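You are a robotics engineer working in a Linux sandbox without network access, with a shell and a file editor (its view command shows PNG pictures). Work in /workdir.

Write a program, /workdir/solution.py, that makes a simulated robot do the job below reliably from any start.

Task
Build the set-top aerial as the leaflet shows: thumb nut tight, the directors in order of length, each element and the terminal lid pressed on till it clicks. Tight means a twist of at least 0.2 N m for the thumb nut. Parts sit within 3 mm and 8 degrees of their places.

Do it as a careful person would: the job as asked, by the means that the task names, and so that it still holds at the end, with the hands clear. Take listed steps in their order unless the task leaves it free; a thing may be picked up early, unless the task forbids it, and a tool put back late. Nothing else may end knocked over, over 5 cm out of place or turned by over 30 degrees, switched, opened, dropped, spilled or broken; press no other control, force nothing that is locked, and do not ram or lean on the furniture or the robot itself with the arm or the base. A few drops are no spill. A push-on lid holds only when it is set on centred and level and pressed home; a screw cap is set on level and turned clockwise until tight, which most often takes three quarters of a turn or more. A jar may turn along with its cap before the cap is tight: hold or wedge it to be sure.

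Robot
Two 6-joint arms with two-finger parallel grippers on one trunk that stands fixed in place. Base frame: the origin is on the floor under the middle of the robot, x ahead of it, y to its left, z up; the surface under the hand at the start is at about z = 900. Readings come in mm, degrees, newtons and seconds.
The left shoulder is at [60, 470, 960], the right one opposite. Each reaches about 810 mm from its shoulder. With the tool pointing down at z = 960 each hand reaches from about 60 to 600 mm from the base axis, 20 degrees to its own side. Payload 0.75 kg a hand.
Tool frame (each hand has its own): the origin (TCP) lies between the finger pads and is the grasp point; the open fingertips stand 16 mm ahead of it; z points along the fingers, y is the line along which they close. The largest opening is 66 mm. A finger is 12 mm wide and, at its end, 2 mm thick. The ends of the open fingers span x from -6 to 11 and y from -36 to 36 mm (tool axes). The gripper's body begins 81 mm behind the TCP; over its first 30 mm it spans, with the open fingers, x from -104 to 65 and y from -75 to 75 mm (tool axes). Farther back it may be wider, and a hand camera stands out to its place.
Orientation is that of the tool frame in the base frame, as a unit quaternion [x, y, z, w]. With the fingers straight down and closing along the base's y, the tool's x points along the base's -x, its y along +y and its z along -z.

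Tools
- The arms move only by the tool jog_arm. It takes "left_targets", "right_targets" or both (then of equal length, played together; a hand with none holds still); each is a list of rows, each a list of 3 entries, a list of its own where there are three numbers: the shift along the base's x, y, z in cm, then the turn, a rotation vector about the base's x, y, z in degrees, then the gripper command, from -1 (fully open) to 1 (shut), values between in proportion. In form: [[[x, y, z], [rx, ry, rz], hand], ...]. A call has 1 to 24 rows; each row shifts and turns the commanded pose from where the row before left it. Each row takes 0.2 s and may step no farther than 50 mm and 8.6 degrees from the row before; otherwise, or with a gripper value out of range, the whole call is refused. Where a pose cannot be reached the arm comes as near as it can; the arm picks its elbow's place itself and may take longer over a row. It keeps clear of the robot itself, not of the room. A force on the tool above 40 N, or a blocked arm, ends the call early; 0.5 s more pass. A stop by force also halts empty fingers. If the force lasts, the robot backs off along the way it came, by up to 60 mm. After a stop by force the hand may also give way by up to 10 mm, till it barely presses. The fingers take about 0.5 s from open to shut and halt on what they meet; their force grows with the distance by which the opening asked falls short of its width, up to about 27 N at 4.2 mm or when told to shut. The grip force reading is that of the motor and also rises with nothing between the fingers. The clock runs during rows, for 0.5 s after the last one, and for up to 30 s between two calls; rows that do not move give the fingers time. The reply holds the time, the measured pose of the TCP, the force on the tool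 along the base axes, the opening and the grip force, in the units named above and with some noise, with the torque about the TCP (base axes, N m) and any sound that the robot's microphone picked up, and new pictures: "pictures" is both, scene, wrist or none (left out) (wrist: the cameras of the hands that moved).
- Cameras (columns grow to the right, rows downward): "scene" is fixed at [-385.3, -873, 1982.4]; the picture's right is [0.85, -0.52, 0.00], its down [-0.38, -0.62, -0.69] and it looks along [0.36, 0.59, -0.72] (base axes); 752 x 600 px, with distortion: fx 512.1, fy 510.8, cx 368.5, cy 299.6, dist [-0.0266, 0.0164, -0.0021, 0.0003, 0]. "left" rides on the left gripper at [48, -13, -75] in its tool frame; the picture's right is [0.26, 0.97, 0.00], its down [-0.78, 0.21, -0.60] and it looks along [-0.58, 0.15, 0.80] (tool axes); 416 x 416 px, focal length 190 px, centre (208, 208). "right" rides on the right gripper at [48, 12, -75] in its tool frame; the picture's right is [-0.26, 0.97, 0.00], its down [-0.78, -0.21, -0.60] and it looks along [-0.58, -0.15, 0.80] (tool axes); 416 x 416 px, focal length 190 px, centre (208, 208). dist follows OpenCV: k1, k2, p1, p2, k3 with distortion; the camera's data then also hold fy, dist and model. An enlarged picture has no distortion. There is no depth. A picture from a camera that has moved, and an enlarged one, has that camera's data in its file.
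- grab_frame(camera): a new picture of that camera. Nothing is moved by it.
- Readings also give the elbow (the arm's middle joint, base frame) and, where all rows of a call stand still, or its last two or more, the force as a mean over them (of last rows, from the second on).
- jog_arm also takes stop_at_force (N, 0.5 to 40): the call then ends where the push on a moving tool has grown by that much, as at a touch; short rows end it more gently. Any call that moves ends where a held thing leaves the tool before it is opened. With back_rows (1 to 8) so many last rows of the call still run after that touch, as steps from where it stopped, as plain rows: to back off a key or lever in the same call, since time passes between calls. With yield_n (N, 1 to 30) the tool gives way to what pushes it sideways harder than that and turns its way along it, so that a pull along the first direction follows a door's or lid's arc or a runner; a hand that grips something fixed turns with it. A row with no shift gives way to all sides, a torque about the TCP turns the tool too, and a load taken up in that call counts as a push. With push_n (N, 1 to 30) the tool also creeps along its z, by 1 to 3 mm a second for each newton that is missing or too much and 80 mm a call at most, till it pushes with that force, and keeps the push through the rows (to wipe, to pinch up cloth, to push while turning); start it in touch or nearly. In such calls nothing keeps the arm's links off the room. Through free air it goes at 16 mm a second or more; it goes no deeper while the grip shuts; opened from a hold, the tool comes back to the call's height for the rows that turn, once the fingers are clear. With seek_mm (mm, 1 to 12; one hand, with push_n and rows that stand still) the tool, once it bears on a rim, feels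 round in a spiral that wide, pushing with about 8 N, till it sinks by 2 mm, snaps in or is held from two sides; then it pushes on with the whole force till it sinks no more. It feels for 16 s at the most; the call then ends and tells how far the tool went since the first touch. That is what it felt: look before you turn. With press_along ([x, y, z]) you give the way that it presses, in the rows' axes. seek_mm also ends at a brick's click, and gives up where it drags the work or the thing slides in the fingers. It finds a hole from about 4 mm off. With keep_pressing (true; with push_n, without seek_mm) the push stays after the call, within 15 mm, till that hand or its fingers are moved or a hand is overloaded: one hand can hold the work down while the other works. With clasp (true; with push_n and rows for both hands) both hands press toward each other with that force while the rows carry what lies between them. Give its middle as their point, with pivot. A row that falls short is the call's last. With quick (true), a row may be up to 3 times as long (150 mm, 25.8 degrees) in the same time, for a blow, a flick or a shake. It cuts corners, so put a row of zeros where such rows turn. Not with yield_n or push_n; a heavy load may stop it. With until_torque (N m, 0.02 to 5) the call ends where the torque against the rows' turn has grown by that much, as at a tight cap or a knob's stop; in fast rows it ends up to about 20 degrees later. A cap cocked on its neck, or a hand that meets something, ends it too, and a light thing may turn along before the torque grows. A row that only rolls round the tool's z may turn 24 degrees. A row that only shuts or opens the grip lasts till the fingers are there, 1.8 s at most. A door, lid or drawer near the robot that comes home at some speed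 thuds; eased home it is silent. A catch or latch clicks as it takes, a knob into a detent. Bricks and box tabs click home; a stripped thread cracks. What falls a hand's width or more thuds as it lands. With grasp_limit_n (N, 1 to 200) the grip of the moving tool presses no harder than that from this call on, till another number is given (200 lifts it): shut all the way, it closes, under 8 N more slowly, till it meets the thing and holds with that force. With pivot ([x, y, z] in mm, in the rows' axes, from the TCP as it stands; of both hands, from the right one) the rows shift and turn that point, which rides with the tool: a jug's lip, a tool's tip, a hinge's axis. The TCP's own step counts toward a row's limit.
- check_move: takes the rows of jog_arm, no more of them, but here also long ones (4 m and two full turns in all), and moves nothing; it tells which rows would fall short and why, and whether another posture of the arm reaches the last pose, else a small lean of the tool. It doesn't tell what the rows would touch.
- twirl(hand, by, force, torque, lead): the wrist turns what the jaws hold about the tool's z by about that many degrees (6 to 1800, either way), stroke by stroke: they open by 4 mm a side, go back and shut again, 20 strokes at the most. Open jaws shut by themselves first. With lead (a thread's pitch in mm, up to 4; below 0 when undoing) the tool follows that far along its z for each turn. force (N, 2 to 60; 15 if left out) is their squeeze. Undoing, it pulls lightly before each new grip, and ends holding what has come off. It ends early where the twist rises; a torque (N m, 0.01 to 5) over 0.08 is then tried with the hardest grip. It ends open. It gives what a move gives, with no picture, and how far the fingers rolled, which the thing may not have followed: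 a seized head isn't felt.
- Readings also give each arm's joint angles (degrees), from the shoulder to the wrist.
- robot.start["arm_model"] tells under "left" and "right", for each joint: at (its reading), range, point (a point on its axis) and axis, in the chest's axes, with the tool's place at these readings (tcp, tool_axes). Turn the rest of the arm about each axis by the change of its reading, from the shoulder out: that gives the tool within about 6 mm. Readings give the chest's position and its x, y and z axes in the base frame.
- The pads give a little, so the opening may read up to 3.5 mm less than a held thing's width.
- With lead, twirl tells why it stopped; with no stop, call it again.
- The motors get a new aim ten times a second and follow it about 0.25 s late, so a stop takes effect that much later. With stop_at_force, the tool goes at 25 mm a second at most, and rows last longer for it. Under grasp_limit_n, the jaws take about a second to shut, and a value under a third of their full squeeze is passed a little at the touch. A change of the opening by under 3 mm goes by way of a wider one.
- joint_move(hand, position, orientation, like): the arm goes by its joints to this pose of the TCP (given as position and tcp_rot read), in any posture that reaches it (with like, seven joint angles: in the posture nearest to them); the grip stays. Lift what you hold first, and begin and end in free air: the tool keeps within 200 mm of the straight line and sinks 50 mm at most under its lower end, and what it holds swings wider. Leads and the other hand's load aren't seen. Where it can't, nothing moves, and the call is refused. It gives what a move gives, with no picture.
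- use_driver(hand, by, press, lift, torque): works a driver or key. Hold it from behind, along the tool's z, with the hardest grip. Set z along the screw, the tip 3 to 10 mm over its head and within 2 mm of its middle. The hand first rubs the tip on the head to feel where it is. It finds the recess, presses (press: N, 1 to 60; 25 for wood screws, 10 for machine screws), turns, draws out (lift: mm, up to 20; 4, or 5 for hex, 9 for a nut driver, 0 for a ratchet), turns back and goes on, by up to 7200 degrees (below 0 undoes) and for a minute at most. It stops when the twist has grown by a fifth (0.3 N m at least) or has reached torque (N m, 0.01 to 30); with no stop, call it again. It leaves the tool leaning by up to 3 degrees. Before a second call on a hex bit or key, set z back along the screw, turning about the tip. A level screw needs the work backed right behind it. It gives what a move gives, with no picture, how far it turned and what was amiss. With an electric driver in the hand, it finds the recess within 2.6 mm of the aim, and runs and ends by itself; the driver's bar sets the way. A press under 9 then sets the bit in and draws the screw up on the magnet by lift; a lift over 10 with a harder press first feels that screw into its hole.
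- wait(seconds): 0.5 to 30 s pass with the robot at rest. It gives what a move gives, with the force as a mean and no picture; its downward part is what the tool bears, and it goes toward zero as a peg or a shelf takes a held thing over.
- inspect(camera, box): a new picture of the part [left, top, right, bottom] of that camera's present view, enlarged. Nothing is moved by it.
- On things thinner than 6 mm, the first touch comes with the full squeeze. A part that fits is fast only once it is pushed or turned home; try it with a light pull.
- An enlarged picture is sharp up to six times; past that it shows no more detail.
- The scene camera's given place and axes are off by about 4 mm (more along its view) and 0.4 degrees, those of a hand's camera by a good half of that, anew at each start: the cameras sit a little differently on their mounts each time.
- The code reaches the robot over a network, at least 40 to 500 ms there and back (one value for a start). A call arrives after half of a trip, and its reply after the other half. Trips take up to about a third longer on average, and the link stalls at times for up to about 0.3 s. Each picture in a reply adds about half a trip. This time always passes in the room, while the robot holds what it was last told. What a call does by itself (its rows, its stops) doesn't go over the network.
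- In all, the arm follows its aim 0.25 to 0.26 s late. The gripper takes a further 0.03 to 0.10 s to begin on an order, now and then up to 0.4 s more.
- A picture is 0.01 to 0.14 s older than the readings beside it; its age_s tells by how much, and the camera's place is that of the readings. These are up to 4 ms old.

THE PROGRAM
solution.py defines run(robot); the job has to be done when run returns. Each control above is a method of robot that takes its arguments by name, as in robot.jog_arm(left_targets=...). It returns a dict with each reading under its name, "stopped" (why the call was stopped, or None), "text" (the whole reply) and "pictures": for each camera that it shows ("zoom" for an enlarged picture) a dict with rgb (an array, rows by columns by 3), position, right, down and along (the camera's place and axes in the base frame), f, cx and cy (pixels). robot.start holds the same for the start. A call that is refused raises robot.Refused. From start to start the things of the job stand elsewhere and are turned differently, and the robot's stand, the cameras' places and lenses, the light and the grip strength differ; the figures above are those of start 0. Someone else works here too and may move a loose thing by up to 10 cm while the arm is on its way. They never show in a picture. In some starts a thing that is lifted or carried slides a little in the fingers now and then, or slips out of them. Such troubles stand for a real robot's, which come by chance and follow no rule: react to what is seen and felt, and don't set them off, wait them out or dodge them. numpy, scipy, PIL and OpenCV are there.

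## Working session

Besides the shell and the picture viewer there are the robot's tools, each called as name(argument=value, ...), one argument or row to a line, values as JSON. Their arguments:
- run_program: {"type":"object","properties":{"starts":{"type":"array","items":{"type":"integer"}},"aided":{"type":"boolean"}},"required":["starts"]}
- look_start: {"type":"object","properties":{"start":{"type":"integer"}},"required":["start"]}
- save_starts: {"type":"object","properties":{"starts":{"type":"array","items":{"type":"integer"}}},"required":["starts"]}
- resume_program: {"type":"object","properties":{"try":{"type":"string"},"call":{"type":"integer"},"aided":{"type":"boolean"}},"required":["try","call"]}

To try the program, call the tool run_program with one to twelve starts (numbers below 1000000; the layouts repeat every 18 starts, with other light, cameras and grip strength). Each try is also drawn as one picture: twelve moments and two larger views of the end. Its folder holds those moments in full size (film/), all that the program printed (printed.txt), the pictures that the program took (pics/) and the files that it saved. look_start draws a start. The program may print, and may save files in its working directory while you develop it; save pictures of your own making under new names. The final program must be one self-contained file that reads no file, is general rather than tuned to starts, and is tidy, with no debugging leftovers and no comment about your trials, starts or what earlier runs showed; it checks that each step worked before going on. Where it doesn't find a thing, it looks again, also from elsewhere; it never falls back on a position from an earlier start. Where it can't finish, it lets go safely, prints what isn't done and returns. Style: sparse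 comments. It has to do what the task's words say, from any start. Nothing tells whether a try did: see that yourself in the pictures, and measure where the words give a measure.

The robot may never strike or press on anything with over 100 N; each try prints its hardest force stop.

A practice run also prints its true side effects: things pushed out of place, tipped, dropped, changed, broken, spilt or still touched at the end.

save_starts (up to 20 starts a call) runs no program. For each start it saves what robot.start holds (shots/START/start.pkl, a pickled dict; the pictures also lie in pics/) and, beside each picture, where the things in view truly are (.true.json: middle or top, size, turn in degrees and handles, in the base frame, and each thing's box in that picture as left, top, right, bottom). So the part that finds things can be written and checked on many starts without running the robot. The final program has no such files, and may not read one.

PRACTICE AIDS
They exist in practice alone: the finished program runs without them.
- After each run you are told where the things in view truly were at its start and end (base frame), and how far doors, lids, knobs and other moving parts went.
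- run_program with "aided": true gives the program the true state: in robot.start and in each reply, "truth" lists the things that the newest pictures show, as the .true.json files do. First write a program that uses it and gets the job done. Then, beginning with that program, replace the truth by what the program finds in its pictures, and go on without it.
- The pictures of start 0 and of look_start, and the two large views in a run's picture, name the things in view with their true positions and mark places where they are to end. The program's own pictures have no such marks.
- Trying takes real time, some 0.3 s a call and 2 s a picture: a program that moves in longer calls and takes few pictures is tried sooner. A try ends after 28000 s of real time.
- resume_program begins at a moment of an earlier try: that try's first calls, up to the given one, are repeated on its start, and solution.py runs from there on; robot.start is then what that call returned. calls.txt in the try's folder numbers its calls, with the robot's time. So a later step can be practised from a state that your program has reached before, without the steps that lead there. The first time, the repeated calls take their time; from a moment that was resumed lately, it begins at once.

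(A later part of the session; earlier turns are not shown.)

```bash
cd /workdir && cat src/c_view.py src/d_shape.py src/e_parts.py
```

```text
# ---------------------------------------------------------------- pictures

PAD = np.array([(-1.6, 0, 16), (8.6, 0, 16), (-12.8, 3.05, -15), (14.2, 3.05, -15), (0, 6, -15)])
FINGER = np.array([(-1.6, 0, 16), (8.6, 0, 16), (-1.6, 2, 16), (8.6, 2, 16)] + [
    (s * x, y, z) for s in (-1, 1) for x, y, z in [(21.5, 6.5, -50), (22, 26, -42), (22, 29, -55), (17, 8, -72), (17, 27, -72)]])
TONE_AXES = np.float32([(1 / 3, 1 / 3, 1 / 3), (1, 0, -1), (-0.5, 1, -0.5)])
PAINTS = {  # usual tone, and how far it varies
    "red": (-0.6, 0.55, -0.31, 0.75, 0.25, 0.12), "orange": (-0.45, 0.72, -0.04, 0.7, 0.33, 0.08),
    "yellow": (-0.4, 0.74, 0.27, 0.7, 0.33, 0.13), "green": (-0.6, -0.25, 0.36, 0.75, 0.22, 0.18),
    "blue": (-0.5, -0.87, -0.11, 0.7, 0.4, 0.09), "purple": (-0.5, -0.36, -0.4, 0.7, 0.18, 0.18),
    "white": (-0.05, -0.17, -0.03, 0.7, 0.07, 0.05), "metal": (0.05, -0.22, -0.04, 0.7, 0.1, 0.05),
    "grey": (-0.33, -0.24, -0.045, 0.5, 0.08, 0.05), "slate": (-0.95, -0.24, -0.05, 0.45, 0.1, 0.06),
    "black": (-1.25, -0.2, -0.04, 0.65, 0.14, 0.06), "brass": (-0.35, 0.72, 0.21, 0.8, 0.35, 0.12),
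    "tube": (-0.15, -0.14, -0.03, 0.65, 0.16, 0.05), "wood": (-0.15, 0.18, -0.01, 0.6, 0.12, 0.06),
    "warm": (-0.3, 0.85, 0.1, 0.9, 0.45, 0.45), "cool": (-0.5, -0.85, 0, 0.9, 0.35, 0.45),
    "table": (-0.1, 0.02, 0, 0.6, 0.11, 0.05)}


def contrast(a, b):
    return np.sqrt((a - b) ** 2 @ np.float32([1, 4, 4]))


def likeness(tone, paint):
    return 1 / (1 + np.sum(((tone - paint[..., :3]) / paint[..., 3:]) ** 2, -1) ** 2)


def both_fingers(corners, opening):
    return [(corners + (0, opening / 2, 0)) * (1, side, 1) for side in (-1, 1)]


class View:
    """A hand camera's picture. Its pose follows the arm's calibration."""

    def __init__(self, arm, picture):
        self.arm, self.rgb, self.f = arm, picture["rgb"], picture["f"]
        self.centre = np.array([picture["cx"], picture["cy"]])
        self.size = np.array(self.rgb.shape[1::-1])
        self.motors = {a: a.motors for a in arm.rig.arms}
        self.motors[arm] = inverse(camera_pose(picture) @ inv(arm.given_mount), arm.given_shoulder, arm.side)
        self.widths = {a: a.width for a in arm.rig.arms}
        self.tones = {}
        self.update()
        self.mask_fingers(1.0 if arm.errors.any() else 4.0)

    def mask_fingers(self, margin):
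        blocked = np.zeros(self.rgb.shape[:2], np.uint8)
        for corners in both_fingers(FINGER, self.widths[self.arm]):
            corners = (corners[:, None] + margin * np.r_[np.eye(3), -np.eye(3)]).reshape(-1, 3)
            self.paint(blocked, apply(self.tools[self.arm], corners))
        self.clear = blocked == 0

    def tone(self, uv, blur=0.5):
        """Logarithmic lightness, warmth and greenness, relative to the table's."""
        level = int(max(np.log2(blur) + 1, 0))
        if level not in self.tones:
            tone = np.log(self.rgb.astype(np.float32) + 25) @ TONE_AXES.T
            self.tones[level] = cv2.GaussianBlur(tone, (0, 0), 0.5 * 2 ** level)
        return sample(self.tones[level], uv) - self.arm.table_tone

    def likeness(self, paints):
        self.tone(self.centre)
        tone = self.tones[0] - self.arm.table_tone
        for paint in map(tuple, paints):
            if paint not in self.tones:
                error = cv2.transform(tone, np.c_[np.eye(3), np.negative(paint[:3])] / np.array(paint[3:])[:, None])
                self.tones[paint] = (1 / (1 + cv2.transform(error * error, np.ones((1, 3))) ** 2)).astype(np.float16)
        return np.stack([self.tones[tuple(paint)] for paint in paints], -1)

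    def update(self):
        self.tools = {arm: arm.fk(motors + arm.errors[:6]) for arm, motors in self.motors.items()}
        self.pose = self.tools[self.arm] @ self.arm.mount
        self.eye = self.pose[:3, 3]

    def depth(self, points):
        return (points - self.eye) @ self.pose[:3, 2]

    def project(self, points):
        local = (points - self.eye) @ self.pose[:3, :3]
        return self.centre + self.f * local[..., :2] / np.maximum(local[..., 2:], 1.0)

    def local_rays(self, uv):
        xy = (uv - self.centre) / self.f
        return unit(np.concatenate([xy, np.ones_like(xy[..., :1])], -1))

    def rays(self, uv):
        return self.local_rays(uv) @ self.pose[:3, :3].T

    def paint(self, mask, points, value=1):
        outline = cv2.convexHull(np.clip(self.project(points) - 0.5, -3e4, 3e4).astype(np.float32))
        cv2.fillConvexPoly(mask, np.round(outline * 4).astype(np.int32), value, shift=2)

    def sees(self, uv, border=2):
        inside = np.all((uv > border) & (uv < self.size - border), -1)
        cell = np.clip(uv, 0, self.size - 1).astype(int)
        return inside & self.clear[cell[..., 1], cell[..., 0]]


def sample(image, uv):
    """Bilinear reading of an image at continuous picture coordinates."""
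    flat = (uv.reshape(-1, 2) - 0.5).astype(np.float32)
    grid = np.resize(flat, (len(flat) // 1024 + 1, 1024, 2))
    values = cv2.remap(image, grid, None, cv2.INTER_LINEAR, borderMode=cv2.BORDER_REPLICATE)
    return values.reshape((-1,) + image.shape[2:])[:len(flat)].reshape(uv.shape[:-1] + image.shape[2:])


# ---------------------------------------------------------------- shapes

CONTOUR, RIM, ROD, CREASE = 1.0, 0.9, 0.7, 0.4


def block(*sides):
    """Corners of a box; each side is a centred length or a span."""
    return np.array(list(itertools.product(*[(-s / 2, s / 2) if np.isscalar(s) else s for s in sides])), float)


def ring(radius, count, *heights, start=0.0):
    turns = np.radians(start + np.arange(count) * 360 / count)
    return np.array([(radius * np.cos(t), radius * np.sin(t), z) for z in heights for t in turns])


def frame(width, depth, z, x=0.0):
    return np.array([(x + i * width / 2, j * depth / 2, z) for i, j in ((1, 1), (-1, 1), (-1, -1), (1, -1))])


def between(a, b, step):
    count = max(1, int(norm(b - a) / step + 0.47))
    return a + (b - a) * (np.arange(count)[:, None] + 0.5) / count


def thinned(points, step):
    return points[np.unique(np.floor(points / step), axis=0, return_index=True)[1]]


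class Shape:
    """Convex solids (paint, corners, edge rounding), rods (paint, end, end, radius) and level rims of holes."""

    def __init__(self, solids, rods=(), rims=(), step=2.5):
        self.step, self.planes, self.corners, edges, skin = step, [], [], [], []
        for paint, corners, rounding in solids:
            hull = self.add_solid(paint, corners, skin)
            normals, creases = hull.equations[:, :3], {}
            for face, neighbours in enumerate(hull.neighbors):
                for other in neighbours[normals[neighbours] @ normals[face] < 0.995]:
                    creases[tuple(np.intersect1d(hull.simplices[face], hull.simplices[other]))] = normals[[face, other]]
            for (i, j), (m, n) in sorted(creases.items()):
                inset = rounding * (m + n) / (1 + m @ n)
                edges += [(p - inset, unit(corners[j] - corners[i]), m, n, rounding, PAINTS[paint])
                          for p in between(corners[i], corners[j], step)]
        for paint, a, b, radius in rods:
            a, b = np.array(a, float), np.array(b, float)
            section = ring(radius, 8, 0) @ swing(EZ, b - a).T
            self.add_solid(paint, np.r_[a + section, b + section], skin)
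            edges += [(p, unit(b - a), 0 * a, 0 * a, radius, PAINTS[paint]) for p in between(a, b, 1.5 * step)]
        for rim in rims:
            edges += [(p, unit(b - a), EZ, EZ, 0, PAINTS[solids[0][0]])
                      for a, b in zip(rim, np.roll(rim, 1, 0)) for p in between(a, b, 2)]
        self.planes, self.corners = np.array(self.planes), np.concatenate(self.corners)
        edges = [np.array(column, float) for column in zip(*edges)]
        self.edges = self.uncovered(edges, edges[4])
        self.skin, self.normals, self.paints = self.uncovered([np.concatenate(column) for column in zip(*skin)])
        self.low, self.high = self.corners.min(0), self.corners.max(0)
        self.cloud = thinned(np.r_[self.corners, self.edges[0], self.skin], step + 1)
        self.balls = np.pad(thinned(np.r_[self.corners, self.edges[0]], 9), ((0, 0), (0, 1)), constant_values=0.5)

    def add_solid(self, paint, corners, skin):
        hull, chance = ConvexHull(corners), np.random.default_rng(0)
        self.planes.append(np.resize(np.unique(hull.equations.round(5) + 0, axis=0), (26, 4)))
        self.corners.append(corners)
        triangles = corners[hull.simplices]
        areas = np.cumsum(norm(np.cross(triangles[:, 1] - triangles[:, 0], triangles[:, 2] - triangles[:, 0]))) / 2
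        faces = np.searchsorted(areas, np.arange(0, areas[-1], 1.5 * self.step ** 2))
        points = np.einsum("nk,nki->ni", chance.dirichlet((1, 1, 1), len(faces)), triangles[faces])
        skin.append((points + 0.1 * hull.equations[faces, :3], hull.equations[faces, :3], [PAINTS[paint]] * len(faces)))
        return hull

    def uncovered(self, columns, depth=0):
        free = self.distance(columns[0]) > -0.05 - depth
        return [column[free] for column in columns]

    def heights(self, points):
        flat = self.planes.reshape(-1, 4)
        return (points @ flat[:, :3].T + flat[:, 3]).reshape(points.shape[:-1] + self.planes.shape[:2])

    def distance(self, points):
        return self.heights(points).max(-1).min(-1)

    def hides(self, points, eye, grow=-0.5):
        """Which lines of sight from the eye to the points cross the shape."""
        start, end = self.heights(points) - grow, self.heights(eye) - grow
        cut = start / (start - end + 1e-9)
        enter = np.where(start > 0, np.where(end > 0, 2, cut), 0).max(-1)
        return (enter < np.where((end > 0) & (start <= 0), cut, 1).min(-1)).any(-1)

    def outline(self, eye):
        """Edge points as seen from the eye(s), their directions, and their kinds, which are also their weights."""
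        points, along, m, n, radius, _ = self.edges
        sight = unit(eye[..., None, :] - points)
        a, b, bend = np.sum(m * sight, -1), np.sum(n * sight, -1), np.sum(m * n, -1)
        across = unit(np.cross(along, sight))
        outward = np.where(np.sum(across * (m + n), -1) < 0, -1, 1)[..., None]
        kind = np.select([norm(m) + 0 * a == 0, a * b <= 0, np.minimum(a, b) < 0.2, bend > 0.999, bend < 0.75],
                         [ROD, CONTOUR, 0, RIM, CREASE])
        bulge = np.select([kind[..., None] == ROD, kind[..., None] == CONTOUR], [sight, across * outward], unit(m + n))
        return points + radius[:, None] * bulge, along * outward, kind


# ---------------------------------------------------------------- the parts

STUD_HOLE = -50.0
DIRECTORS = {"red": 188, "orange": 179, "yellow": 170, "green": 161, "blue": 152, "purple": 143, "white": 134}
HOLES = dict(zip(["reflector", "dipole", *DIRECTORS], (-210, -148, -92, -8, 36, 80, 124, 168, 211)))
SEATS = {  # in the leaflet's order: what each part goes on, and where
    "mast": ("foot", shift(z=12)), "boom": ("mast", shift(-STUD_HOLE, 0, 94.7)), "nut": ("mast", shift(z=109.7)),
    **{name: ("boom", shift(HOLES[name], 0, 15)) for name in ("reflector", "dipole")}, "lid": ("dipole", shift(z=22)),
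    **{name: ("boom", shift(HOLES[name], 0, 15)) for name in DIRECTORS}}


def layout(site):
    """Where every part ends if the foot stands at the site(s)."""
    poses = {"foot": site}
    for name, (host, seat) in SEATS.items():
        poses[name] = poses[host] @ seat
    return poses


def alike(name, where):
    """The poses in which a part looks and fits the same."""
    return where[..., None, :, :] @ spin(2, np.arange(0, 360, {"boom": 360, "nut": 30}.get(name, 180)))


def cheeks(paint, length=18, root=0.0, tip=-7.5):
    section = [(7.9, root), (11.9, root), (11.9, tip), (9.6, tip), (7.9, tip + 0.22 * (root - tip))]
    return [(paint, np.array([(x * length / 2, s * y, z) for x in (-1, 1) for y, z in section]), 0) for s in (-1, 1)]


def element(paint, height, solids, rods, rims=()):
    saddle = [(paint, block(18, 23.8, (0, height)), 1), *cheeks(paint)]
    return Shape(saddle + solids, [(paint, (0, 0, -9), (0, 0, 1), 2.25), *rods], rims)


def part_shapes():
    plate = np.array([p + (i * 98.4, j * 30.4, 0) for i in (-1, 1) for j in (-1, 1) for p in ring(31, 16, 2, 11.8)
                      if min(p[0] * i, p[1] * j) > -0.1])
    bend = np.array([(11 * np.cos(t), 101.5 + 11 * np.sin(t), 8.2) for t in np.linspace(0, np.pi, 5)])
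    loop = np.r_[bend, bend * (-1, -1, 1)]
    shapes = {
        "foot": Shape([("slate", plate, 0), ("black", block(37.9, 31.8, (11.8, 46)), 0)],
                      rims=[frame(25.5, 19.6, 46)], step=4),
        "mast": Shape([("tube", block(19.6, 13.6, (0, 89)), 0), ("black", block(39.7, 23.8, (88, 94.7)), 0),
                       *cheeks("black", 39.7, 94.7, 103)], [("metal", (0, 0, 94), (0, 0, 126), 3)]),
        "boom": Shape([("metal", block(449, 15, (0, 15)), 0), ("red", block((-231.7, -224.5), 15, (0, 15)), 0),
                       ("black", block((224.5, 231.7), 15, (0, 15)), 0)],
                      rims=[frame(9, 9, 15, STUD_HOLE)] + [frame(7.8, 7.8, 15, x) for x in HOLES.values()], step=4),
        "nut": Shape([("brass", ring(12.85, 12, 5.3, 15), 0), ("brass", ring(7.5, 12, 0, 6), 0)],
                     rims=[ring(3.5, 12, 15)], step=2),
        "reflector": element("black", 14, [("black", block(11.8, 17.6, (2, 70)), 1)],
                             [("metal", (0, -130, z), (0, 130, z), 3) for z in (7.3, 35.5, 63)]),
        "dipole": element("white", 6, [("white", block(32, 42, (4.6, 22)), 0)],
                          [("metal", a, b, 2.5) for a, b in zip(loop, np.roll(loop, 1, 0))], [frame(27.5, 37.4, 22)]),
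        "lid": Shape([("grey", block(33.8, 43.8, (0, 10)), 1.5), ("grey", block(27, 36.5, (-6, 1)), 0)]),
        "director board": Shape([("wood", block(250, 200, (0, 8)), 0), ("wood", block(244, 14, (8, 24)), 0)],
                                rims=[frame(6, 6, 24, 36 * i) for i in range(-3, 4)], step=4.5),
        "fittings board": Shape([("wood", block(200, 280, (0, 8)), 0), ("wood", block((0, 98), 14, (8, 24)), 0),
                                 ("wood", block((-83, -37), (55, 95), (8, 30)), 0)],
                                rims=[frame(21, 15, 30, -60) + 75 * EY], step=4.5),
    }
    for paint, length in DIRECTORS.items():
        shapes[paint] = element(paint, 14, [], [("metal", (0, -length / 2, 7), (0, length / 2, 7), 2.5)])
    return shapes
```

```bash
cd /workdir && cat src/f_fit.py src/g_calib.py
```

```text
# ---------------------------------------------------------------- fitting shapes to pictures

class Body:
    """A shape at a pose: in the room, or in the tool frame of the arm that holds it."""

    def __init__(self, name, shape, where=None, holder=None):
        self.name, self.shape, self.local, self.holder = name, shape, where, holder
        self.support, self.supports, self.score = 0.0, {}, 0.0

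    def adopt(self, guess):
        self.local, self.support, self.supports = guess.local, guess.support, guess.supports

    @property
    def pose(self):
        return self.holder.tool @ self.local if self.holder else self.local

    @property
    def middle(self):
        return apply(self.pose, (self.shape.low + self.shape.high) / 2)

    def carrier(self, view):
        return view.tools[self.holder] if self.holder else np.eye(4)

    def pose_in(self, view):
        return self.carrier(view) @ self.local

    def at(self, where):
        return Body(self.name, self.shape, where, self.holder)


@functools.cache
def hand_shape(opening):
    solids = [*both_fingers(FINGER, opening), block(56, 150, (-110, -81)), block(60, 60, (-230, -81)),
              block((-104, 0), 50, (-150, -90)), block((25, 65), 44, (-105, -72))]
    return Shape([("black", corners, 0) for corners in solids], step=25)


def sharpest(views, point, count):
    showing = [v for v in views if v.depth(point) > 40 and v.sees(v.project(point), 8)]
    return sorted(showing, key=lambda v: norm(point - v.eye) / v.f)[:count]


def in_sight(view, points, bodies):
    """Indices of the points that lie in the picture with no body and no hand before them."""
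    index = np.nonzero(view.sees(view.project(points)) & (view.depth(points) > 25))[0]
    other = view.arm.rig.other(view.arm)
    for body in [*bodies, Body("hand", hand_shape(round(view.widths[other])), np.eye(4), other)]:
        back, shape = inv(body.pose_in(view)), body.shape
        local, eye = apply(back, points[index]), apply(back, view.eye)
        cuts = (np.stack([shape.low, shape.high])[:, None] - local) / (eye - local + 1e-9)
        hidden = np.maximum(cuts.min(0).max(1), 0) < np.minimum(cuts.max(0).min(1), 1)
        if hidden.any():
            hidden[hidden] = shape.hides(local[hidden], eye)
            index = index[~hidden]
    return index


class Trace:
    """A body's edges in one view, each with the contrast peaks found across it."""

    STEPS = np.arange(-12, 13)

    def __init__(self, body, view, bodies, reach, most=260):
        self.body, self.view, where = body, view, body.pose_in(view)
        points, along, weight = body.shape.outline(apply(inv(where), view.eye))
        points += np.outer(0.4 * body.shape.edges[4] * (weight == ROD), where[2, :3])  # rods mirror the table below
        index = np.nonzero((weight > 0) & view.sees(view.project(apply(where, points))))[0]
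        index = index[::len(index) // most + 1]
        self.index = index = index[in_sight(view, apply(where, points[index]), bodies)]
        self.points, self.weight = points[index], weight[index]
        world = apply(where, self.points)
        self.uv, self.scale = view.project(world), view.depth(world) / view.f
        if not len(index):
            return
        tangent = unit(view.project(world + along[index] @ where[:3, :3].T) - self.uv)
        self.normal = tangent[:, ::-1] * (-1, 1)
        pixel = np.median(self.scale)
        stride = max(reach / pixel / 10, 0.5)
        across = self.uv[:, None] + self.normal[:, None] * self.STEPS[:, None] * stride
        rod, paint = self.weight == ROD, body.shape.edges[5][index, None]
        flank = np.where(rod, 1.45 * body.shape.edges[4][index], 1.0) / self.scale
        flank = (np.hypot(flank, 1.2)[:, None] * self.normal)[:, None]
        before, after = view.tone(across[:, 1:-1] - flank, stride), view.tone(across[:, 1:-1] + flank, stride)
        strip = sum(view.tone(across + k * tangent[:, None] * max(stride, 1), stride) for k in (-0.6, 0.6)) / 2
        response = contrast(strip[:, 2:], strip[:, :-2]) / min(stride, 1)
        inside, outside = likeness(before, paint), likeness(after, paint)
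        fitting = np.where(self.weight[:, None] == CONTOUR, 0.25 + 0.75 * inside - 0.2 * outside * (1 + inside),
                           0.3 + 0.7 * np.maximum(inside, outside))
        if rod.any():
            before, core, after = (view.tone(across[rod, 1:-1] + k * flank[rod], 1 / pixel) for k in (-1, 0, 1))
            response[rod] = np.maximum(contrast(core, (before + after) / 2) - 0.4 * contrast(before, after), 0)
            fitting[rod] = 0.15 + 0.85 * likeness(core, paint[rod])
        left, middle, right = response[:, :-2], response[:, 1:-1], response[:, 2:]
        peak = (middle > left) & (middle >= right)
        self.places = (self.STEPS[2:-2] + peak * 0.5 * (left - right) / (left + right - 2 * middle - 1e-9)) * stride
        self.strength = peak * middle ** 2.2 / (middle ** 2 + 0.045 ** 2) * fitting[:, 1:-1]

    def errors(self, slide, tolerance):
        """Distances in mm to the likeliest peaks, their weights, and how they change with pose and slide."""
        view, carrier, where = self.view, self.body.carrier(self.view), self.body.pose_in(self.view)
        world = apply(where, self.points)
        uv = view.project(world)
        moved = np.sum((uv - self.uv + slide / self.scale[:, None]) * self.normal, 1)
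        gaps = (self.places - moved[:, None]) * self.scale[:, None]
        width = np.hypot(tolerance, 0.6 * self.scale)
        merit = self.strength / (1 + (gaps / width[:, None]) ** 2) ** 2
        best = np.arange(len(gaps)), merit.argmax(1)
        inward = -np.sum(self.normal * (uv - view.centre), 1) / view.f
        pull = np.c_[self.normal, inward] @ view.pose[:3, :3].T
        change = np.c_[pull @ carrier[:3, :3], np.radians(np.cross(world - where[:3, 3], pull)) @ carrier[:3, :3]]
        self.support = np.minimum(merit[best] / 0.6, 1)
        return gaps[best], self.weight * self.support / (2 * width) ** 2, np.c_[change, self.normal]


def support(traces):
    """The share of the edges that the pictures bear out."""
    return sum(t.support @ t.weight for t in traces) / (sum(t.weight.sum() for t in traces) + 5)


def fit(bodies, views, others=(), reaches=(6, 3, 1.5), leeway=(10, 10, 10, 10, 10, 10)):
    """Move the bodies onto the edges in the views. Each view may slide a little as a whole."""
    first, count = [b.local for b in bodies], 6 * len(bodies)
    slides = np.zeros((len(views), 2))
    stiffness = np.r_[np.resize(np.array(leeway, float), count), np.full(slides.size, 0.5)] ** -2
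    for reach in reaches:
        traces = {(i, j): Trace(body, view, [*bodies, *others], reach)
                  for i, body in enumerate(bodies) for j, view in enumerate(views)}
        traces = {key: trace for key, trace in traces.items() if len(trace.points) > 5}
        for share in (0.6, 0.45, 0.3, 0.2):
            drift = np.r_[np.concatenate([offset(b.local, f) for b, f in zip(bodies, first)]), slides.ravel()]
            H, g = np.diag(stiffness), -stiffness * drift
            for (i, j), trace in traces.items():
                gap, weight, change = trace.errors(slides[j], reach * share)
                k = np.r_[6 * i:6 * i + 6, count + 2 * j:count + 2 * j + 2]
                H[np.ix_(k, k)] += change.T @ (change * weight[:, None])
                g[k] += change.T @ (gap * weight)
            step = np.linalg.solve(H, g)
            slides += step[count:].reshape(-1, 2)
            for i, body in enumerate(bodies):
                body.local = nudged(body.local, step[6 * i:6 * i + 6])
    for i, body in enumerate(bodies):
        own = [trace for key, trace in traces.items() if key[0] == i]
        body.support = support(own)
        body.supports = {trace.view: support([trace]) for trace in own}


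# ---------------------------------------------------------------- calibration

def match_views(views):
    """Rays to the same detail in two views: (view, view, ray, ray) in the cameras' axes."""
    sift, matcher, details = cv2.SIFT_create(contrastThreshold=0.012), cv2.BFMatcher(), []
    for view in views:
        spots, looks = sift.detectAndCompute(cv2.cvtColor(view.rgb, cv2.COLOR_RGB2GRAY), view.clear.astype(np.uint8))
        details.append((view.local_rays(np.array([s.pt for s in spots]).reshape(-1, 2) + 0.25), looks))
    found = []
    for i, j in itertools.combinations(range(len(views)), 2):
        if min(len(details[i][0]), len(details[j][0])) < 20:
            continue
        pairs = np.array([(a.queryIdx, a.trainIdx) for a, b in matcher.knnMatch(details[i][1], details[j][1], k=2)
                          if a.distance < 0.72 * b.distance], int).reshape(-1, 2)
        found.append((np.full(len(pairs), i), np.full(len(pairs), j),
                      details[i][0][pairs[:, 0]], details[j][0][pairs[:, 1]]))
    return [np.concatenate(column) for column in zip(*found)]


def intersect(views, first, second, ray1, ray2):
    """Where pairs of rays meet, by what angle (in pixels) they miss, and the sine of their parallax."""
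    poses = np.array([v.pose for v in views])
    a, b = np.einsum("nij,nj->ni", poses[first, :3, :3], ray1), np.einsum("nij,nj->ni", poses[second, :3, :3], ray2)
    base, normal = poses[second, :3, 3] - poses[first, :3, 3], np.cross(a, b)
    miss = np.sum(base * normal, 1) / np.sqrt(norm(np.cross(base, a)) ** 2 + norm(np.cross(base, b)) ** 2 + 1)
    s, t = (np.sum(np.cross(base, r) * normal, 1) / np.maximum(norm(normal) ** 2, 1e-9) for r in (b, a))
    points = poses[first, :3, 3] + (a * s[:, None] + base + b * t[:, None]) / 2
    return points, miss * views[0].f, norm(normal) * (np.minimum(s, t) > 60)


def balance(arm, views):
    spots = np.array(list(itertools.product(range(300, 620, 8), range(-600, 500, 8), [TABLE])))
    tones = np.concatenate([v.tone(v.project(spots))[v.sees(v.project(spots)) & (norm(spots - v.eye) < 500)]
                            for v in views if v.arm is arm]) + arm.table_tone
    arm.table_tone = np.median(tones[tones[:, 0] > np.percentile(tones[:, 0], 15)], 0)


class Calibration:
    """Finds both arms' errors from the fingers, from details seen in several views, and from the parts."""

    SPREAD = np.tile([0.5, 0.3, 0.3, 3, 3, 3, 0.2, 0.2, 0.3, 0.2, 0.2, 0.2, 6, 3, 2], 2)

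    def __init__(self, arms, views):
        self.arms, self.views = arms, views
        for arm in arms:
            self.locate_camera(arm, [v for v in views if v.arm is arm])
        self.expected = self.errors
        self.matches = match_views(views)
        for tolerance in (12, 8, 5, 3, 2, 1.2, 0.8, 0.5, 0.35, 0.25, 0.25):
            close = np.abs(self.misses(self.errors)) < 5 * max(tolerance, 1)
            self.matches = [column[close] for column in self.matches]
            self.adopt(self.errors + np.linalg.solve(*self.equations(tolerance)), views)
        for arm in arms:
            balance(arm, views)

    @property
    def errors(self):
        return np.concatenate([arm.errors for arm in self.arms])

    def adopt(self, errors, views):
        for arm, own in zip(self.arms, errors.reshape(2, -1)):
            arm.errors = own.copy()
        for view in views:
            view.update()

    def locate_camera(self, arm, views):
        balance(arm, views)
        shape = Shape([("black", corners, 0) for corners in both_fingers(PAD, FULL_OPENING)], step=1.5)
        shape.edges = [column[shape.edges[0][:, 2] > PAD[:, 2].min()] for column in shape.edges]
        for view in views:
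            view.clear[:] = True
        tries = [Body("pads", shape, pose(start), arm) for start in [*block(5, 5, 5), *ring(5, 4, 0)]]
        for pads in tries:
            fit([pads], views[::2], reaches=(5, 2.5, 1), leeway=(4, 4, 4, 0.02, 0.02, 0.02))
        arm.errors[6:9] = -max(tries, key=lambda pads: pads.support).local[:3, 3]
        for view in views:
            view.update()
            view.mask_fingers(1.5)

    def misses(self, errors):
        self.adopt(errors, self.views)
        return intersect(self.views, *self.matches)[1]

    def equations(self, tolerance):
        errors = self.errors
        change = np.stack([self.misses(errors + d) for d in 0.01 * np.eye(len(errors))], 1)
        miss = self.misses(errors)
        change = (change - miss[:, None]) / 0.01
        weight = 1 / (1 + (miss / tolerance) ** 2) ** 2 / (2 * tolerance) ** 2
        return (change.T @ (change * weight[:, None]) + np.diag(self.SPREAD ** -2),
                -change.T @ (weight * miss) - (errors - self.expected) / self.SPREAD ** 2)

    def refine(self, bodies, views, grounded):
        """Adjust errors and bodies together. The grounded body lies flat on the table."""
        n = len(self.SPREAD)
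        for reach in (5, 3, 2):
            traces = [(i, Trace(body, view, bodies, reach, 100)) for i, body in enumerate(bodies)
                      for view in sharpest(views, body.middle, 9)]
            errors, poses = self.errors, np.array([v.pose for v in views])
            motion = []
            for d in 0.01 * np.eye(n):
                self.adopt(errors + d, views)
                motion.append(offset(np.array([v.pose for v in views]), poses) / 0.01)
            self.adopt(errors, views)
            motion = dict(zip(views, np.stack(motion, -1)))
            for share in (0.5, 0.35, 0.25):
                H, g = np.eye(n + 6 * len(bodies)) * 0.05, np.zeros(n + 6 * len(bodies))
                H[:n, :n], g[:n] = self.equations(0.25)
                k = n + 6 * bodies.index(grounded) + np.arange(2, 5)
                H[k, k] += 25
                g[k] += 25 * offset(levelled(grounded.local, TABLE), grounded.local)[2:5]
                for i, trace in traces:
                    if len(trace.points) > 10:
                        gap, weight, change = trace.errors(np.zeros(2), reach * share)
                        weight /= max(1, weight.sum() * 0.15 ** 2)
                        lever = np.radians(np.cross(bodies[i].local[:3, 3] - trace.view.eye, change[:, :3]))
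                        change = np.c_[-np.c_[change[:, :3], change[:, 3:6] + lever] @ motion[trace.view], change[:, :6]]
                        k = np.r_[:n, n + 6 * i:n + 6 * i + 6]
                        H[np.ix_(k, k)] += change.T @ (change * weight[:, None])
                        g[k] += change.T @ (gap * weight)
                step = np.linalg.solve(H, g)
                self.adopt(self.errors + step[:n], views)
                for body, move in zip(bodies, step[n:].reshape(-1, 6)):
                    body.local = nudged(body.local, move)

    def landmarks(self):
        points, miss, parallax = intersect(self.views, *self.matches)
        return points[(np.abs(miss) < 0.4) & (parallax > 0.15)]
```

```bash
cd /workdir && cat src/h_find.py src/i_room.py
```

```text
# ---------------------------------------------------------------- finding parts

WORK_LOW, WORK_HIGH = np.array([180, -900, TABLE + 3]), np.array([760, 900, TABLE + 125])
BOARDS = ("director board", "fittings board")
FLAT = ("foot", *BOARDS, "boom")
FLOORS = (0, 8)  # heights of the table and of the boards' plates
MARKS = {  # the patch of paint that gives a part away: paint, place, size
    "dipole": ("white", (0, 0, 13), 30), **{paint: (paint, (0, 0, 6), 18) for paint in DIRECTORS},
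    "reflector": ("black", (0, 0, 30), 18), "mast": ("black", (0, 0, 95), 24), "nut": ("brass", (0, 0, 10), 20),
    "lid": ("grey", (0, 0, 5), 30)}
RESTING_UPS = {  # the directions of a part that can point up when it lies about
    "mast": [EZ, EX + 0.11 * EZ, EY + 0.06 * EZ], "nut": [EZ, -EZ, EX + 0.5 * EZ, EX + 2 * EZ],
    "lid": [EZ, -EZ, EX, EY], "reflector": [EZ, EX, EX + EZ],
    **dict.fromkeys(["dipole", *DIRECTORS], [EZ, -EZ, EX, EX + EZ])}


def standing(up):
    return spin(0, 180) if up[2] < -0.99 else pose(R=swing(up, EZ))


def round_outline(corners, step):
    return np.concatenate([between(a, b, step) for a, b in zip(corners, np.roll(corners, 1, 0))])


class TopView:
    """The table from straight above: each cell has the median tone of all views."""

    STEP = 2

    def __init__(self, views, height):
        axes = map(np.arange, WORK_LOW[:2], WORK_HIGH[:2], [self.STEP] * 2)
        self.grid = np.stack(np.meshgrid(*axes, TABLE + height, indexing="ij"), -1)[:, :, 0]
        tones, weights = [], []
        for view in views:
            uv, steepness = view.project(self.grid), (view.eye[2] - TABLE) ** 2 / norm(self.grid - view.eye) ** 3
            tones.append(np.float16(view.tone(uv)))
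            weights.append(np.float32(view.sees(uv) * (view.depth(self.grid) > 20) * steepness))
        plain = np.float32(PAINTS["table"])
        self.bare = sum(w * likeness(t, plain) for t, w in zip(tones, weights)) / (sum(weights) + 1e-9)
        tones, weights = np.array(tones), np.array(weights)
        order = np.argsort(tones[..., 0], 0)
        total = np.cumsum(np.take_along_axis(weights, order, 0), 0)
        median = np.take_along_axis(order, (total >= total[-1] / 2).argmax(0)[None], 0)
        self.tone = np.float32(np.take_along_axis(tones, median[..., None], 0)[0] * (total[-1] > 0)[..., None])

    def like(self, paint):
        return likeness(self.tone, np.float32(PAINTS[paint]))

    def under(self, body):
        local = apply(inv(body.pose), self.grid)
        return np.all((local > body.shape.low - 10) & (local < body.shape.high + 10), -1)

    def cells(self, points):
        cell = np.clip((points[..., :2] - WORK_LOW[:2]) / self.STEP + 0.5, 0, np.array(self.bare.shape) - 1)
        return tuple(np.moveaxis(cell.astype(int), -1, 0))

    def match(self, layers, yaws, stride):
        """The pose on the table at which each layer's points read the most in its image."""
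        (rows, columns), rim, found = self.bare.shape, 280, []
        layers = [(np.pad(np.float32(image) / len(points), rim), points) for image, points in layers]
        for yaw in yaws:
            total = sum(image[i:i + rows:stride, j:j + columns:stride] for image, points in layers
                        for i, j in np.round(apply(spin(2, yaw), points)[:, :2] / self.STEP).astype(int) + rim)
            x, y, _ = self.grid[::stride, ::stride][np.unravel_index(total.argmax(), total.shape)]
            found.append((total.max(), x, y, yaw))
        _, x, y, yaw = max(found)
        return shift(x, y, TABLE) @ spin(2, yaw)

    def guesses(self, body):
        if body.name == "boom":
            light, holes = self.tone[..., 0], np.outer([STUD_HOLE, *HOLES.values()], EX)
            spots = np.minimum(ndimage.black_tophat(ndimage.gaussian_filter(light, 0.8), 7), 0.5)
            return [self.match([(3 * spots, holes), (self.like("metal"), holes + 12 * EX)], np.arange(0, 360, 1.2), 1)]
        paint, size = self.like("slate" if body.name == "foot" else "wood"), 2 * body.shape.high[:2]
        layers = [(sign * paint, round_outline(frame(*size - 12 * sign, 0), 30)) for sign in (1, -1)]
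        rough = heading(self.match(layers, np.arange(0, 180, 3), 2)[:3, 0])
        where = self.match(layers, rough + np.arange(-2, 2.1, 0.5), 1)
        return [where @ spin(2, turn) @ pose(start) for turn in (0, 180) for start in [0 * EX, *ring(3.5, 3, 0)]]

    def front_edge(self):
        """A pose on the metal trim of the table's front, with x pointing onto the table."""
        trim = np.minimum(ndimage.black_tophat(self.tone[..., 1], (7, 1)), 0.06)
        return self.match([(trim, np.outer(np.linspace(-550, 550, 41), EY))], np.arange(-6, 6, 0.25), 1)

    def covered(self, edge, bodies, size):
        """The cells under things at least this wide, other than the given bodies."""
        taken = (self.bare < 0.55) & (apply(inv(edge), self.grid)[..., 0] > 20)
        for body in bodies:
            taken &= ~self.under(body)
        disc = cv2.getStructuringElement(cv2.MORPH_ELLIPSE, (size // self.STEP | 1,) * 2)
        return cv2.morphologyEx(taken.astype(np.uint8), cv2.MORPH_OPEN, disc) > 0


class Votes:
    """For each place in a box of the room: how well the views agree that it has a given paint."""

    def __init__(self, views, paints, low, high, step):
        self.paints, self.low, self.step = np.array(paints, np.float32), low, step
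        self.grid = np.stack(np.meshgrid(*map(np.arange, low, high, [step] * 3), indexing="ij"), -1)
        places = self.grid.reshape(-1, 3)
        total, count = np.zeros((len(places), len(paints)), np.float32), np.full(len(places), 0.15)
        witnesses = np.zeros(len(places))
        for view in views:
            rough = self.grid[:, :, 0].reshape(-1, 3)
            uv, slack = view.project(rough), view.f * (high[2] - low[2]) / 200
            near = np.all((uv > -slack) & (uv < view.size + slack), -1) & (norm(rough - view.eye) < 3.3 * view.f)
            index = np.nonzero(np.repeat(near, self.grid.shape[2]))[0]
            uv = view.project(places[index])
            seen = view.sees(uv)
            index, (u, v) = index[seen], uv[seen].astype(int).T
            weight = np.minimum(view.f / norm(places[index] - view.eye), 1).astype(np.float32) ** 2
            total[index] += weight[:, None] * view.likeness(self.paints)[v, u]
            count[index] += weight
            witnesses[index] += 1
        count *= np.where(witnesses > 1, 1, 3)
        self.witnesses = witnesses.reshape(self.grid.shape[:3])
        self.shares = (total / count[:, None]).reshape(self.grid.shape[:3] + (-1,))

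    def channel(self, paints):
        return norm(np.asarray(paints)[..., None, :] - self.paints).argmin(-1)

    def read(self, points, channel):
        cell = np.clip((points - self.low) / self.step + 0.5, 0, np.array(self.grid.shape[:3]) - 1).astype(int)
        return self.shares[cell[..., 0], cell[..., 1], cell[..., 2], channel]

    def erase(self, body):
        local = apply(inv(body.pose), self.grid)
        near = np.all((local > body.shape.low - 5) & (local < body.shape.high + 5), -1)
        near[near] = body.shape.distance(local[near]) < 5
        self.shares[near] = 0

    def marks(self, name):
        """Middles of patches like the one that gives this part away, the clearest first."""
        paint, _, size = MARKS[name]
        share, blur = self.shares[..., self.channel(PAINTS[paint])] ** 2, size / 4 / self.step
        share = (ndimage.gaussian_filter(share, (blur, blur, 0.5), mode="constant")
                 - 0.8 * ndimage.gaussian_filter(share, (3 * blur, 3 * blur, 0.5), mode="constant"))
        peaks = (share == ndimage.maximum_filter(share, 5)) & (share > 0.004)
        return self.grid[peaks][np.argsort(-share[peaks])]


def guesses(body, mark, views):
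    """Poses that explain the paints round a mark, the best one for each way the part may lie."""
    shape, (_, anchor, size) = body.shape, MARKS[body.name]
    radius = norm(shape.corners - anchor).max() + size / 4 + 8
    low = np.r_[mark[:2] - radius, TABLE + 1]
    high = np.r_[mark[:2] + radius, mark[2] + min(radius, 10 + shape.high[2] - anchor[2]) + 20]
    votes = Votes(views, np.unique(shape.paints, axis=0), low, high, np.clip(radius / 40, 2, 3))
    channel = votes.channel(shape.paints)
    odds = 1 / np.sqrt(np.bincount(channel)[channel])
    pick = CHANCE.choice(len(channel), 160, p=odds / odds.sum())
    skin, normals, channel = shape.skin[pick] - anchor, shape.normals[pick], channel[pick]
    gyration = np.sqrt(np.mean(norm(skin) ** 2) - np.mean(skin ** 2, 0))

    def merit(T):
        inner = apply(T, skin - normals * (1.8 + size / 50))
        outer = apply(T, skin + normals * (3.5 + size / 50))
        sunk = np.maximum(TABLE - inner[..., 2].min(-1), 0)
        return np.mean(votes.read(inner, channel) - 0.7 * votes.read(outer, channel), -1) - 0.02 * sunk

    found = []
    for up in RESTING_UPS[body.name]:
        for rise in (0, -22, 22) if body.name == "reflector" and up is EZ else (0,):
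            T = pose(mark + rise * EZ) @ spin(2, np.arange(0, 360, 1.5)) @ standing(up)
            for spread in (9, 7, 5, 4, 3, 2, 1.5, 1):
                T = np.repeat(T[np.argsort(-merit(T))[:2 + int(spread * 2)]], 16, 0)
                noise = CHANCE.normal(size=(len(T), 6)) * spread * (np.arange(len(T)) % 16 > 0)[:, None]
                T = T @ pose(noise[:, :3] * (0.3 + size / 150), rot(noise[:, 3:] * np.minimum(40 / gyration, 0.5)))
            score = merit(T)
            found.append((score.max(), T[score.argmax()] @ shift(*-np.array(anchor))))
    return found


def lowest(body):
    return apply(body.pose, body.shape.corners)[:, 2].min() - TABLE


def variants(body):
    """Poses that a rough guess is easily mistaken for."""
    name, where = body.name, body.local
    if name in FLAT:
        flat = pose((*body.middle[:2], TABLE + 7.5)) @ spin(2, heading(where[:3, 0]))
        return [flat @ spin(0, roll) @ shift(z=-7.5) for roll in range(0, 360, 90 if name == "boom" else 360)]
    middle = {"nut": 10.1, "lid": 5, "dipole": 13.3, "mast": 95, "reflector": 35}.get(name, 7)
    centred, poses = where @ shift(z=middle), [where]
    if abs(where[2, 2]) < 0.85:
        turns = [spin(2, 90)] if name == "mast" else [spin(1, turn) for turn in (90, 180, 270)]
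        poses += [centred @ turn @ shift(z=-middle) for turn in turns]
    upright = levelled(centred @ spin(1, 180 * (where[2, 2] < 0)), centred[2, 3])
    for turn in {"mast": (0, 45, 90, 135), "nut": (0, 15), "lid": (0, 90)}.get(name, (0,)):
        poses += [upright @ spin(2, turn) @ spin(1, flip) @ shift(z=-middle) for flip in (180, 0)]
        poses += [levelled(poses[-1], TABLE + floor - body.shape.low[2]) for floor in FLOORS]
    if name == "nut":
        poses += [upright @ spin(2, turn) @ spin(1, 50) @ shift(z=-middle) for turn in range(0, 360, 45)]
    return [where for where in poses if lowest(body.at(where)) > -8]


def rated(guess):
    """Scores a fitted body that lies about: standing flat is likely, floating or sunk in the table is not."""
    height, upright = lowest(guess), guess.local[2, 2]
    flat = upright > 0.997 and min(abs(height - floor) for floor in FLOORS) < 2
    guess.score = guess.support + 0.04 * (upright > 0.95) + 0.04 * flat - 0.03 * max(-2 - height, height - 22, 0)
    return guess


def best(bodies):
    return max(bodies, key=lambda body: body.score)


def fitted(body, where, views, others, reaches=(3, 1.5)):
    guess = body.at(where)
    fit([guess], sharpest(views, guess.middle, 4), others, reaches, leeway=(10, 10, 10, 2, 2, 10))
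    core = apply(guess.local, body.shape.skin[::6] - 2.5 * body.shape.normals[::6])
    overlap = sum(np.mean(other.shape.distance(apply(inv(other.pose), core)) < -0.5) for other in others)
    rated(guess).score -= overlap
    return guess


def polished(body, views, others):
    """The best fit in the neighbourhood of a rough pose."""
    tries = [fitted(body, where, views, others) for where in [body.local, *variants(body)]]
    for spread in (2.5, 1.5):
        for guess in sorted(tries, key=lambda guess: -guess.score)[:3]:
            tries += [fitted(body, nudged(guess.local, spread * step * (1, 1, 0.4, 1, 1, 2)), views, others)
                      for step in CHANCE.normal(size=(3, 6))]
    return best(tries)


def identify(body, marks, views, others):
    """The best fit of a loose part at each of the marks, the likeliest first."""
    found, most = [], 0.15
    for mark in marks:
        showing = sharpest(views, mark, 7)
        if body.shape.high.max() > 110:
            showing += [v for v in views if v.f < 250 and v not in showing and norm(v.eye - mark) < 500]
        options = guesses(body, mark, showing) if len(showing) > 1 else []
        own = max([0] + [merit for merit, _ in options])
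        most = max(most, own)
        tries = [fitted(body, where, views, others, (6, 3, 1.5)) for merit, where in options if merit > 0.55 * most]
        if tries:
            found.append(polished(best(tries), views, others) if best(tries).score > 0.17 else best(tries))
            found[-1].score += own / 2
            if found[-1].score > 0.8:
                break
    return sorted(found, key=lambda guess: -guess.score)


def identify_flat(body, top, views, others):
    for other in others:
        if other.name in FLAT:
            top.tone[top.under(other)] = 0
    tries = [Body(body.name, body.shape, where) for where in top.guesses(body)]
    for guess in tries:
        near = sorted(views, key=lambda view: norm(view.eye - guess.middle) / view.f)
        fit([guess], near[:12], others, reaches=(4, 2, 1.5), leeway=(5, 5, 2, 0.05, 0.05, 3))
    return best(map(rated, tries))


# ---------------------------------------------------------------- keeping clear

FINGER_BALLS = np.array([(x, y + radius, z, radius) for xs, y, z, radius in [
    ((-0.5, 3.5, 7.5), 0, 15, 1.2), ((-1.5, 3, 7.7), 0.3, 10.5, 2.1), ((-2.8, 2.5, 7.7), 0.8, 4.5, 3),
    ((-3.5, 7.5), 1.7, -4, 4.4), ((-6.5, 7.5), 3, -16, 6.2), ((-9.5, 9.5), 4.5, -31, 8.5),
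    ((-11, 11), 6.3, -48, 11), ((-8, 8), 7, -68, 11)] for x in xs])
PALM_BALLS = np.array([(x, y, -94, 18) for x in (-15, 15) for y in (-62, -33, 33, 62)] + [
    (0, 0, -112, 36), (0, 0, -150, 38), (0, 0, -195, 45), (-45, 0, -120, 33), (-75, 0, -120, 34), (45, 0, -92, 27)])
PLATFORM_FRONT, PLATFORM_TOP = 190.0, 960.0
FAR = 45.0


def hand_balls(opening):
    """Balls (x, y, z, radius) that fill the hand, in the tool frame."""
    finger = FINGER_BALLS + (0, opening / 2, 0, 0)
    return np.r_[finger, finger * (1, -1, 1, 1), PALM_BALLS]


def placed(T, balls):
    centres = apply(T, balls[:, :3])
    return np.concatenate([centres, np.broadcast_to(balls[:, 3:], centres.shape[:-1] + (1,))], -1)


def arm_balls(arm, q, cargo):
    """The balls that ride with the tool, then those of the arm's links, for joint angles q."""
    elbow, wrist, tool = forward(q, arm.shoulder, arm.side)
    link = np.outer(np.arange(-300, -40, 50), (0, 0, 1, 0)) + (0, 0, 0, 42)
    return np.concatenate([placed(tool, cargo), placed(wrist, link), placed(elbow, link[2:] - (60, 0, 0, 0))], -2)


def cargo_of(arm):
    held = placed(arm.held.local, arm.held.shape.balls) if arm.held else np.zeros((0, 4))
    return np.r_[hand_balls(max(arm.width, arm.opening)), held]


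def gaps(balls, others):
    """Each ball's distance to the nearest of the others."""
    flat = balls.reshape(-1, 4)
    return ((cdist(flat[:, :3], others[:, :3]) - others[:, 3]).min(1) - flat[:, 3]).reshape(balls.shape[:-1])


class Room:
    """The table's front edge, and the distance to everything on the table that is no part of the job."""

    STEP, HEIGHT = 10, 250

    def __init__(self, ground, edge, bodies, views):
        self.edge, skip = edge, self.STEP // ground.STEP
        grid, taken = ground.grid[::skip, ::skip], ground.covered(edge, bodies, 30)[::skip, ::skip]
        taken = ndimage.binary_fill_holes(ndimage.grey_closing(taken.astype(np.uint8), 6))
        heights = taken * np.minimum(80 + 25 * ndimage.distance_transform_edt(taken), self.HEIGHT)
        for cap in self.bottle_caps(views):
            heights[norm(grid[..., :2] - cap[:2]) < 36] = cap[2] + 15 - TABLE
        self.field = ndimage.distance_transform_edt(np.arange(0, 350, self.STEP) >= heights[..., None], self.STEP) - 3

    def bottle_caps(self, views):
        """A clear bottle shows only as a coloured cap that hangs in the air."""
        low, high = np.r_[WORK_LOW[:2], TABLE + 140], np.r_[620, WORK_HIGH[1], TABLE + self.HEIGHT]
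        votes = Votes(views, [PAINTS["warm"], PAINTS["cool"]], low, high, 8)
        sure = (votes.shares.sum(-1) > 0.55) & (votes.witnesses > 2)
        labels, _ = ndimage.label(sure, np.ones((3, 3, 3)))
        return [votes.grid[box][sure[box]].mean(0) for box in ndimage.find_objects(labels) if sure[box].sum() > 30]

    def inset(self, points):
        """How far points lie behind the table's front edge."""
        return (points - self.edge[:3, 3]) @ self.edge[:3, 0]

    def clutter(self, points):
        cells = np.moveaxis(points - np.r_[WORK_LOW[:2], TABLE], -1, 0) / self.STEP
        platform = np.maximum(points[..., 0] - PLATFORM_FRONT, points[..., 2] - PLATFORM_TOP)
        pole = norm(points[..., :2]) - 80
        return np.minimum.reduce([ndimage.map_coordinates(self.field, cells, order=1, mode="nearest"), platform, pole])


class Obstacles:
    """The room, some bodies and some balls, as they stand at one moment."""

    def __init__(self, room, bodies, balls=()):
        self.room, self.balls = room, balls
        self.solids = [(body.shape, inv(body.pose)) for body in bodies]
        skins = [apply(body.pose, body.shape.cloud) for body in bodies]
        self.owners = np.repeat(np.arange(len(skins)), [len(skin) for skin in skins])
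        self.tree = cKDTree(np.concatenate(skins))

    def from_bodies(self, points):
        distance, nearest = self.tree.query(points, distance_upper_bound=2 * FAR, eps=0.05)
        close = np.nonzero(distance < 8)[0]
        owners = self.owners[nearest[close]]
        for owner in np.unique(owners):
            (shape, back), index = self.solids[owner], close[owners == owner]
            distance[index] = shape.distance(apply(back, points[index]))
        return distance

    def clearance(self, balls, floor=TABLE):
        """Each ball's distance to the nearest obstacle."""
        flat = balls.reshape(-1, 4)
        points = flat[:, :3]
        free = np.minimum.reduce([self.from_bodies(points), self.room.clutter(points) - 6, points[:, 2] - floor])
        free -= flat[:, 3]
        if len(self.balls):
            near = np.all((points > self.balls[:, :3].min(0) - 140) & (points < self.balls[:, :3].max(0) + 140), 1)
            free[near] = np.minimum(free[near], gaps(flat[near], self.balls))
        return np.minimum(free, FAR).reshape(balls.shape[:-1])

    def spare(self, arm, tools, cargo):
        """The clearance of each tool pose beyond what is wanted: more for the bulky parts than for the fingertips."""
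        spare, reached = np.full(tools.shape[:-2], -99.0), arm.margin(tools) > 0
        if reached.any():
            balls = arm_balls(arm, arm.ik(tools[reached]), cargo)
            spare[reached] = (self.clearance(balls) - np.minimum(0.35 * balls[..., 3], 7)).min(-1)
        return spare


class Route:
    """Joint angles to pass through, so that the arm and what it holds stay clear on the way to a goal."""

    MARGIN = 22.0
    LEVERS = np.array([1, 1, 0.8, 0.4, 0.4, 0.3])

    def __init__(self, arm, goal, obstacles):
        self.arm, self.obstacles, self.cargo = arm, obstacles, cargo_of(arm)
        self.ends = np.array([arm.q, arm.ik(goal)])
        self.end_balls = arm_balls(arm, self.ends, self.cargo)
        self.end_clearance = obstacles.clearance(self.end_balls)
        self.end_inset = obstacles.room.inset(arm.fk(self.ends)[:, :3, 3]).min()

    def free(self, q, growth):
        balls = arm_balls(self.arm, q, self.cargo)
        away = norm(balls[:, None, :, :3] - self.end_balls[..., :3])
        wanted = np.minimum((0.8 * self.end_clearance - 1.5 + growth * away).min(1), self.MARGIN)
        wanted = np.minimum(wanted, (self.end_clearance - 1 + growth * away).min(1))
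        over_table = self.obstacles.room.inset(balls[:, 0, :3]) > min(self.end_inset - 15, 50)
        return np.all(self.obstacles.clearance(balls) >= wanted, 1) & (over_table | (not self.arm.held))

    def passable(self, a, b, growth):
        rough = arm_balls(self.arm, np.linspace(a, b, 6), self.cargo[::3])
        steps = np.linspace(a, b, 3 + int(norm(np.diff(rough, axis=0)).sum(0).max() / 9))[1:-1]
        return self.free(steps[::6], growth).all() and self.free(steps, growth).all()

    def stations(self, count):
        """Places to pass through: above and behind both ends, and scattered between them."""
        tools = self.arm.fk(self.ends)
        near = [self.arm.ik(shift(z=up) @ tools @ shift(z=-back))
                for up, back in ((30, 0), (70, 0), (120, 0), (170, 0), (0, 40), (0, 90), (60, 60))]
        near += [self.ends - (0, lean, -bend, 0, 0, 0) for lean, bend in ((10, 0), (22, 0), (15, 15), (30, 20))]
        near = np.concatenate(near)
        near = near[np.isfinite(near).all(1)]
        a, b = near[CHANCE.integers(len(near), size=(2, count))]
        scatter = CHANCE.normal(size=(count, 6)) / self.LEVERS * CHANCE.uniform(0, 5 + count / 30, (count, 1))
        q = np.r_[near, a + (b - a) * np.clip(CHANCE.uniform(-0.7, 1.2, (count, 6)), 0, 1) + scatter]
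        return q[np.all((q > JOINT_LOW + 3) & (q < JOINT_HIGH - 3), 1)]

    def find(self):
        if self.passable(*self.ends, 0.15):
            return self.ends[1:]
        for count, growth in ((60, 0.15), (250, 0.08), (500, 0.03)):
            nodes = self.stations(count)
            nodes = np.r_[self.ends, nodes[self.free(nodes, growth)]]
            lengths = cdist(nodes * self.LEVERS, nodes * self.LEVERS) + 12
            for _ in range(count):
                before = dijkstra(lengths, indices=0, return_predecessors=True)[1]
                chain = [1]
                while chain[0] > 0:
                    chain.insert(0, before[chain[0]])
                if chain[0] < 0:
                    break
                legs = (leg for leg in zip(chain, chain[1:]) if not self.passable(*nodes[list(leg)], growth))
                blocked = next(legs, None)
                if blocked is None:
                    return nodes[chain[1:]]
                lengths[blocked] = lengths[blocked[::-1]] = np.inf
                lengths[list(blocked)] += 3
        raise NoWay(f"no free way for the {self.arm.name} arm")
```

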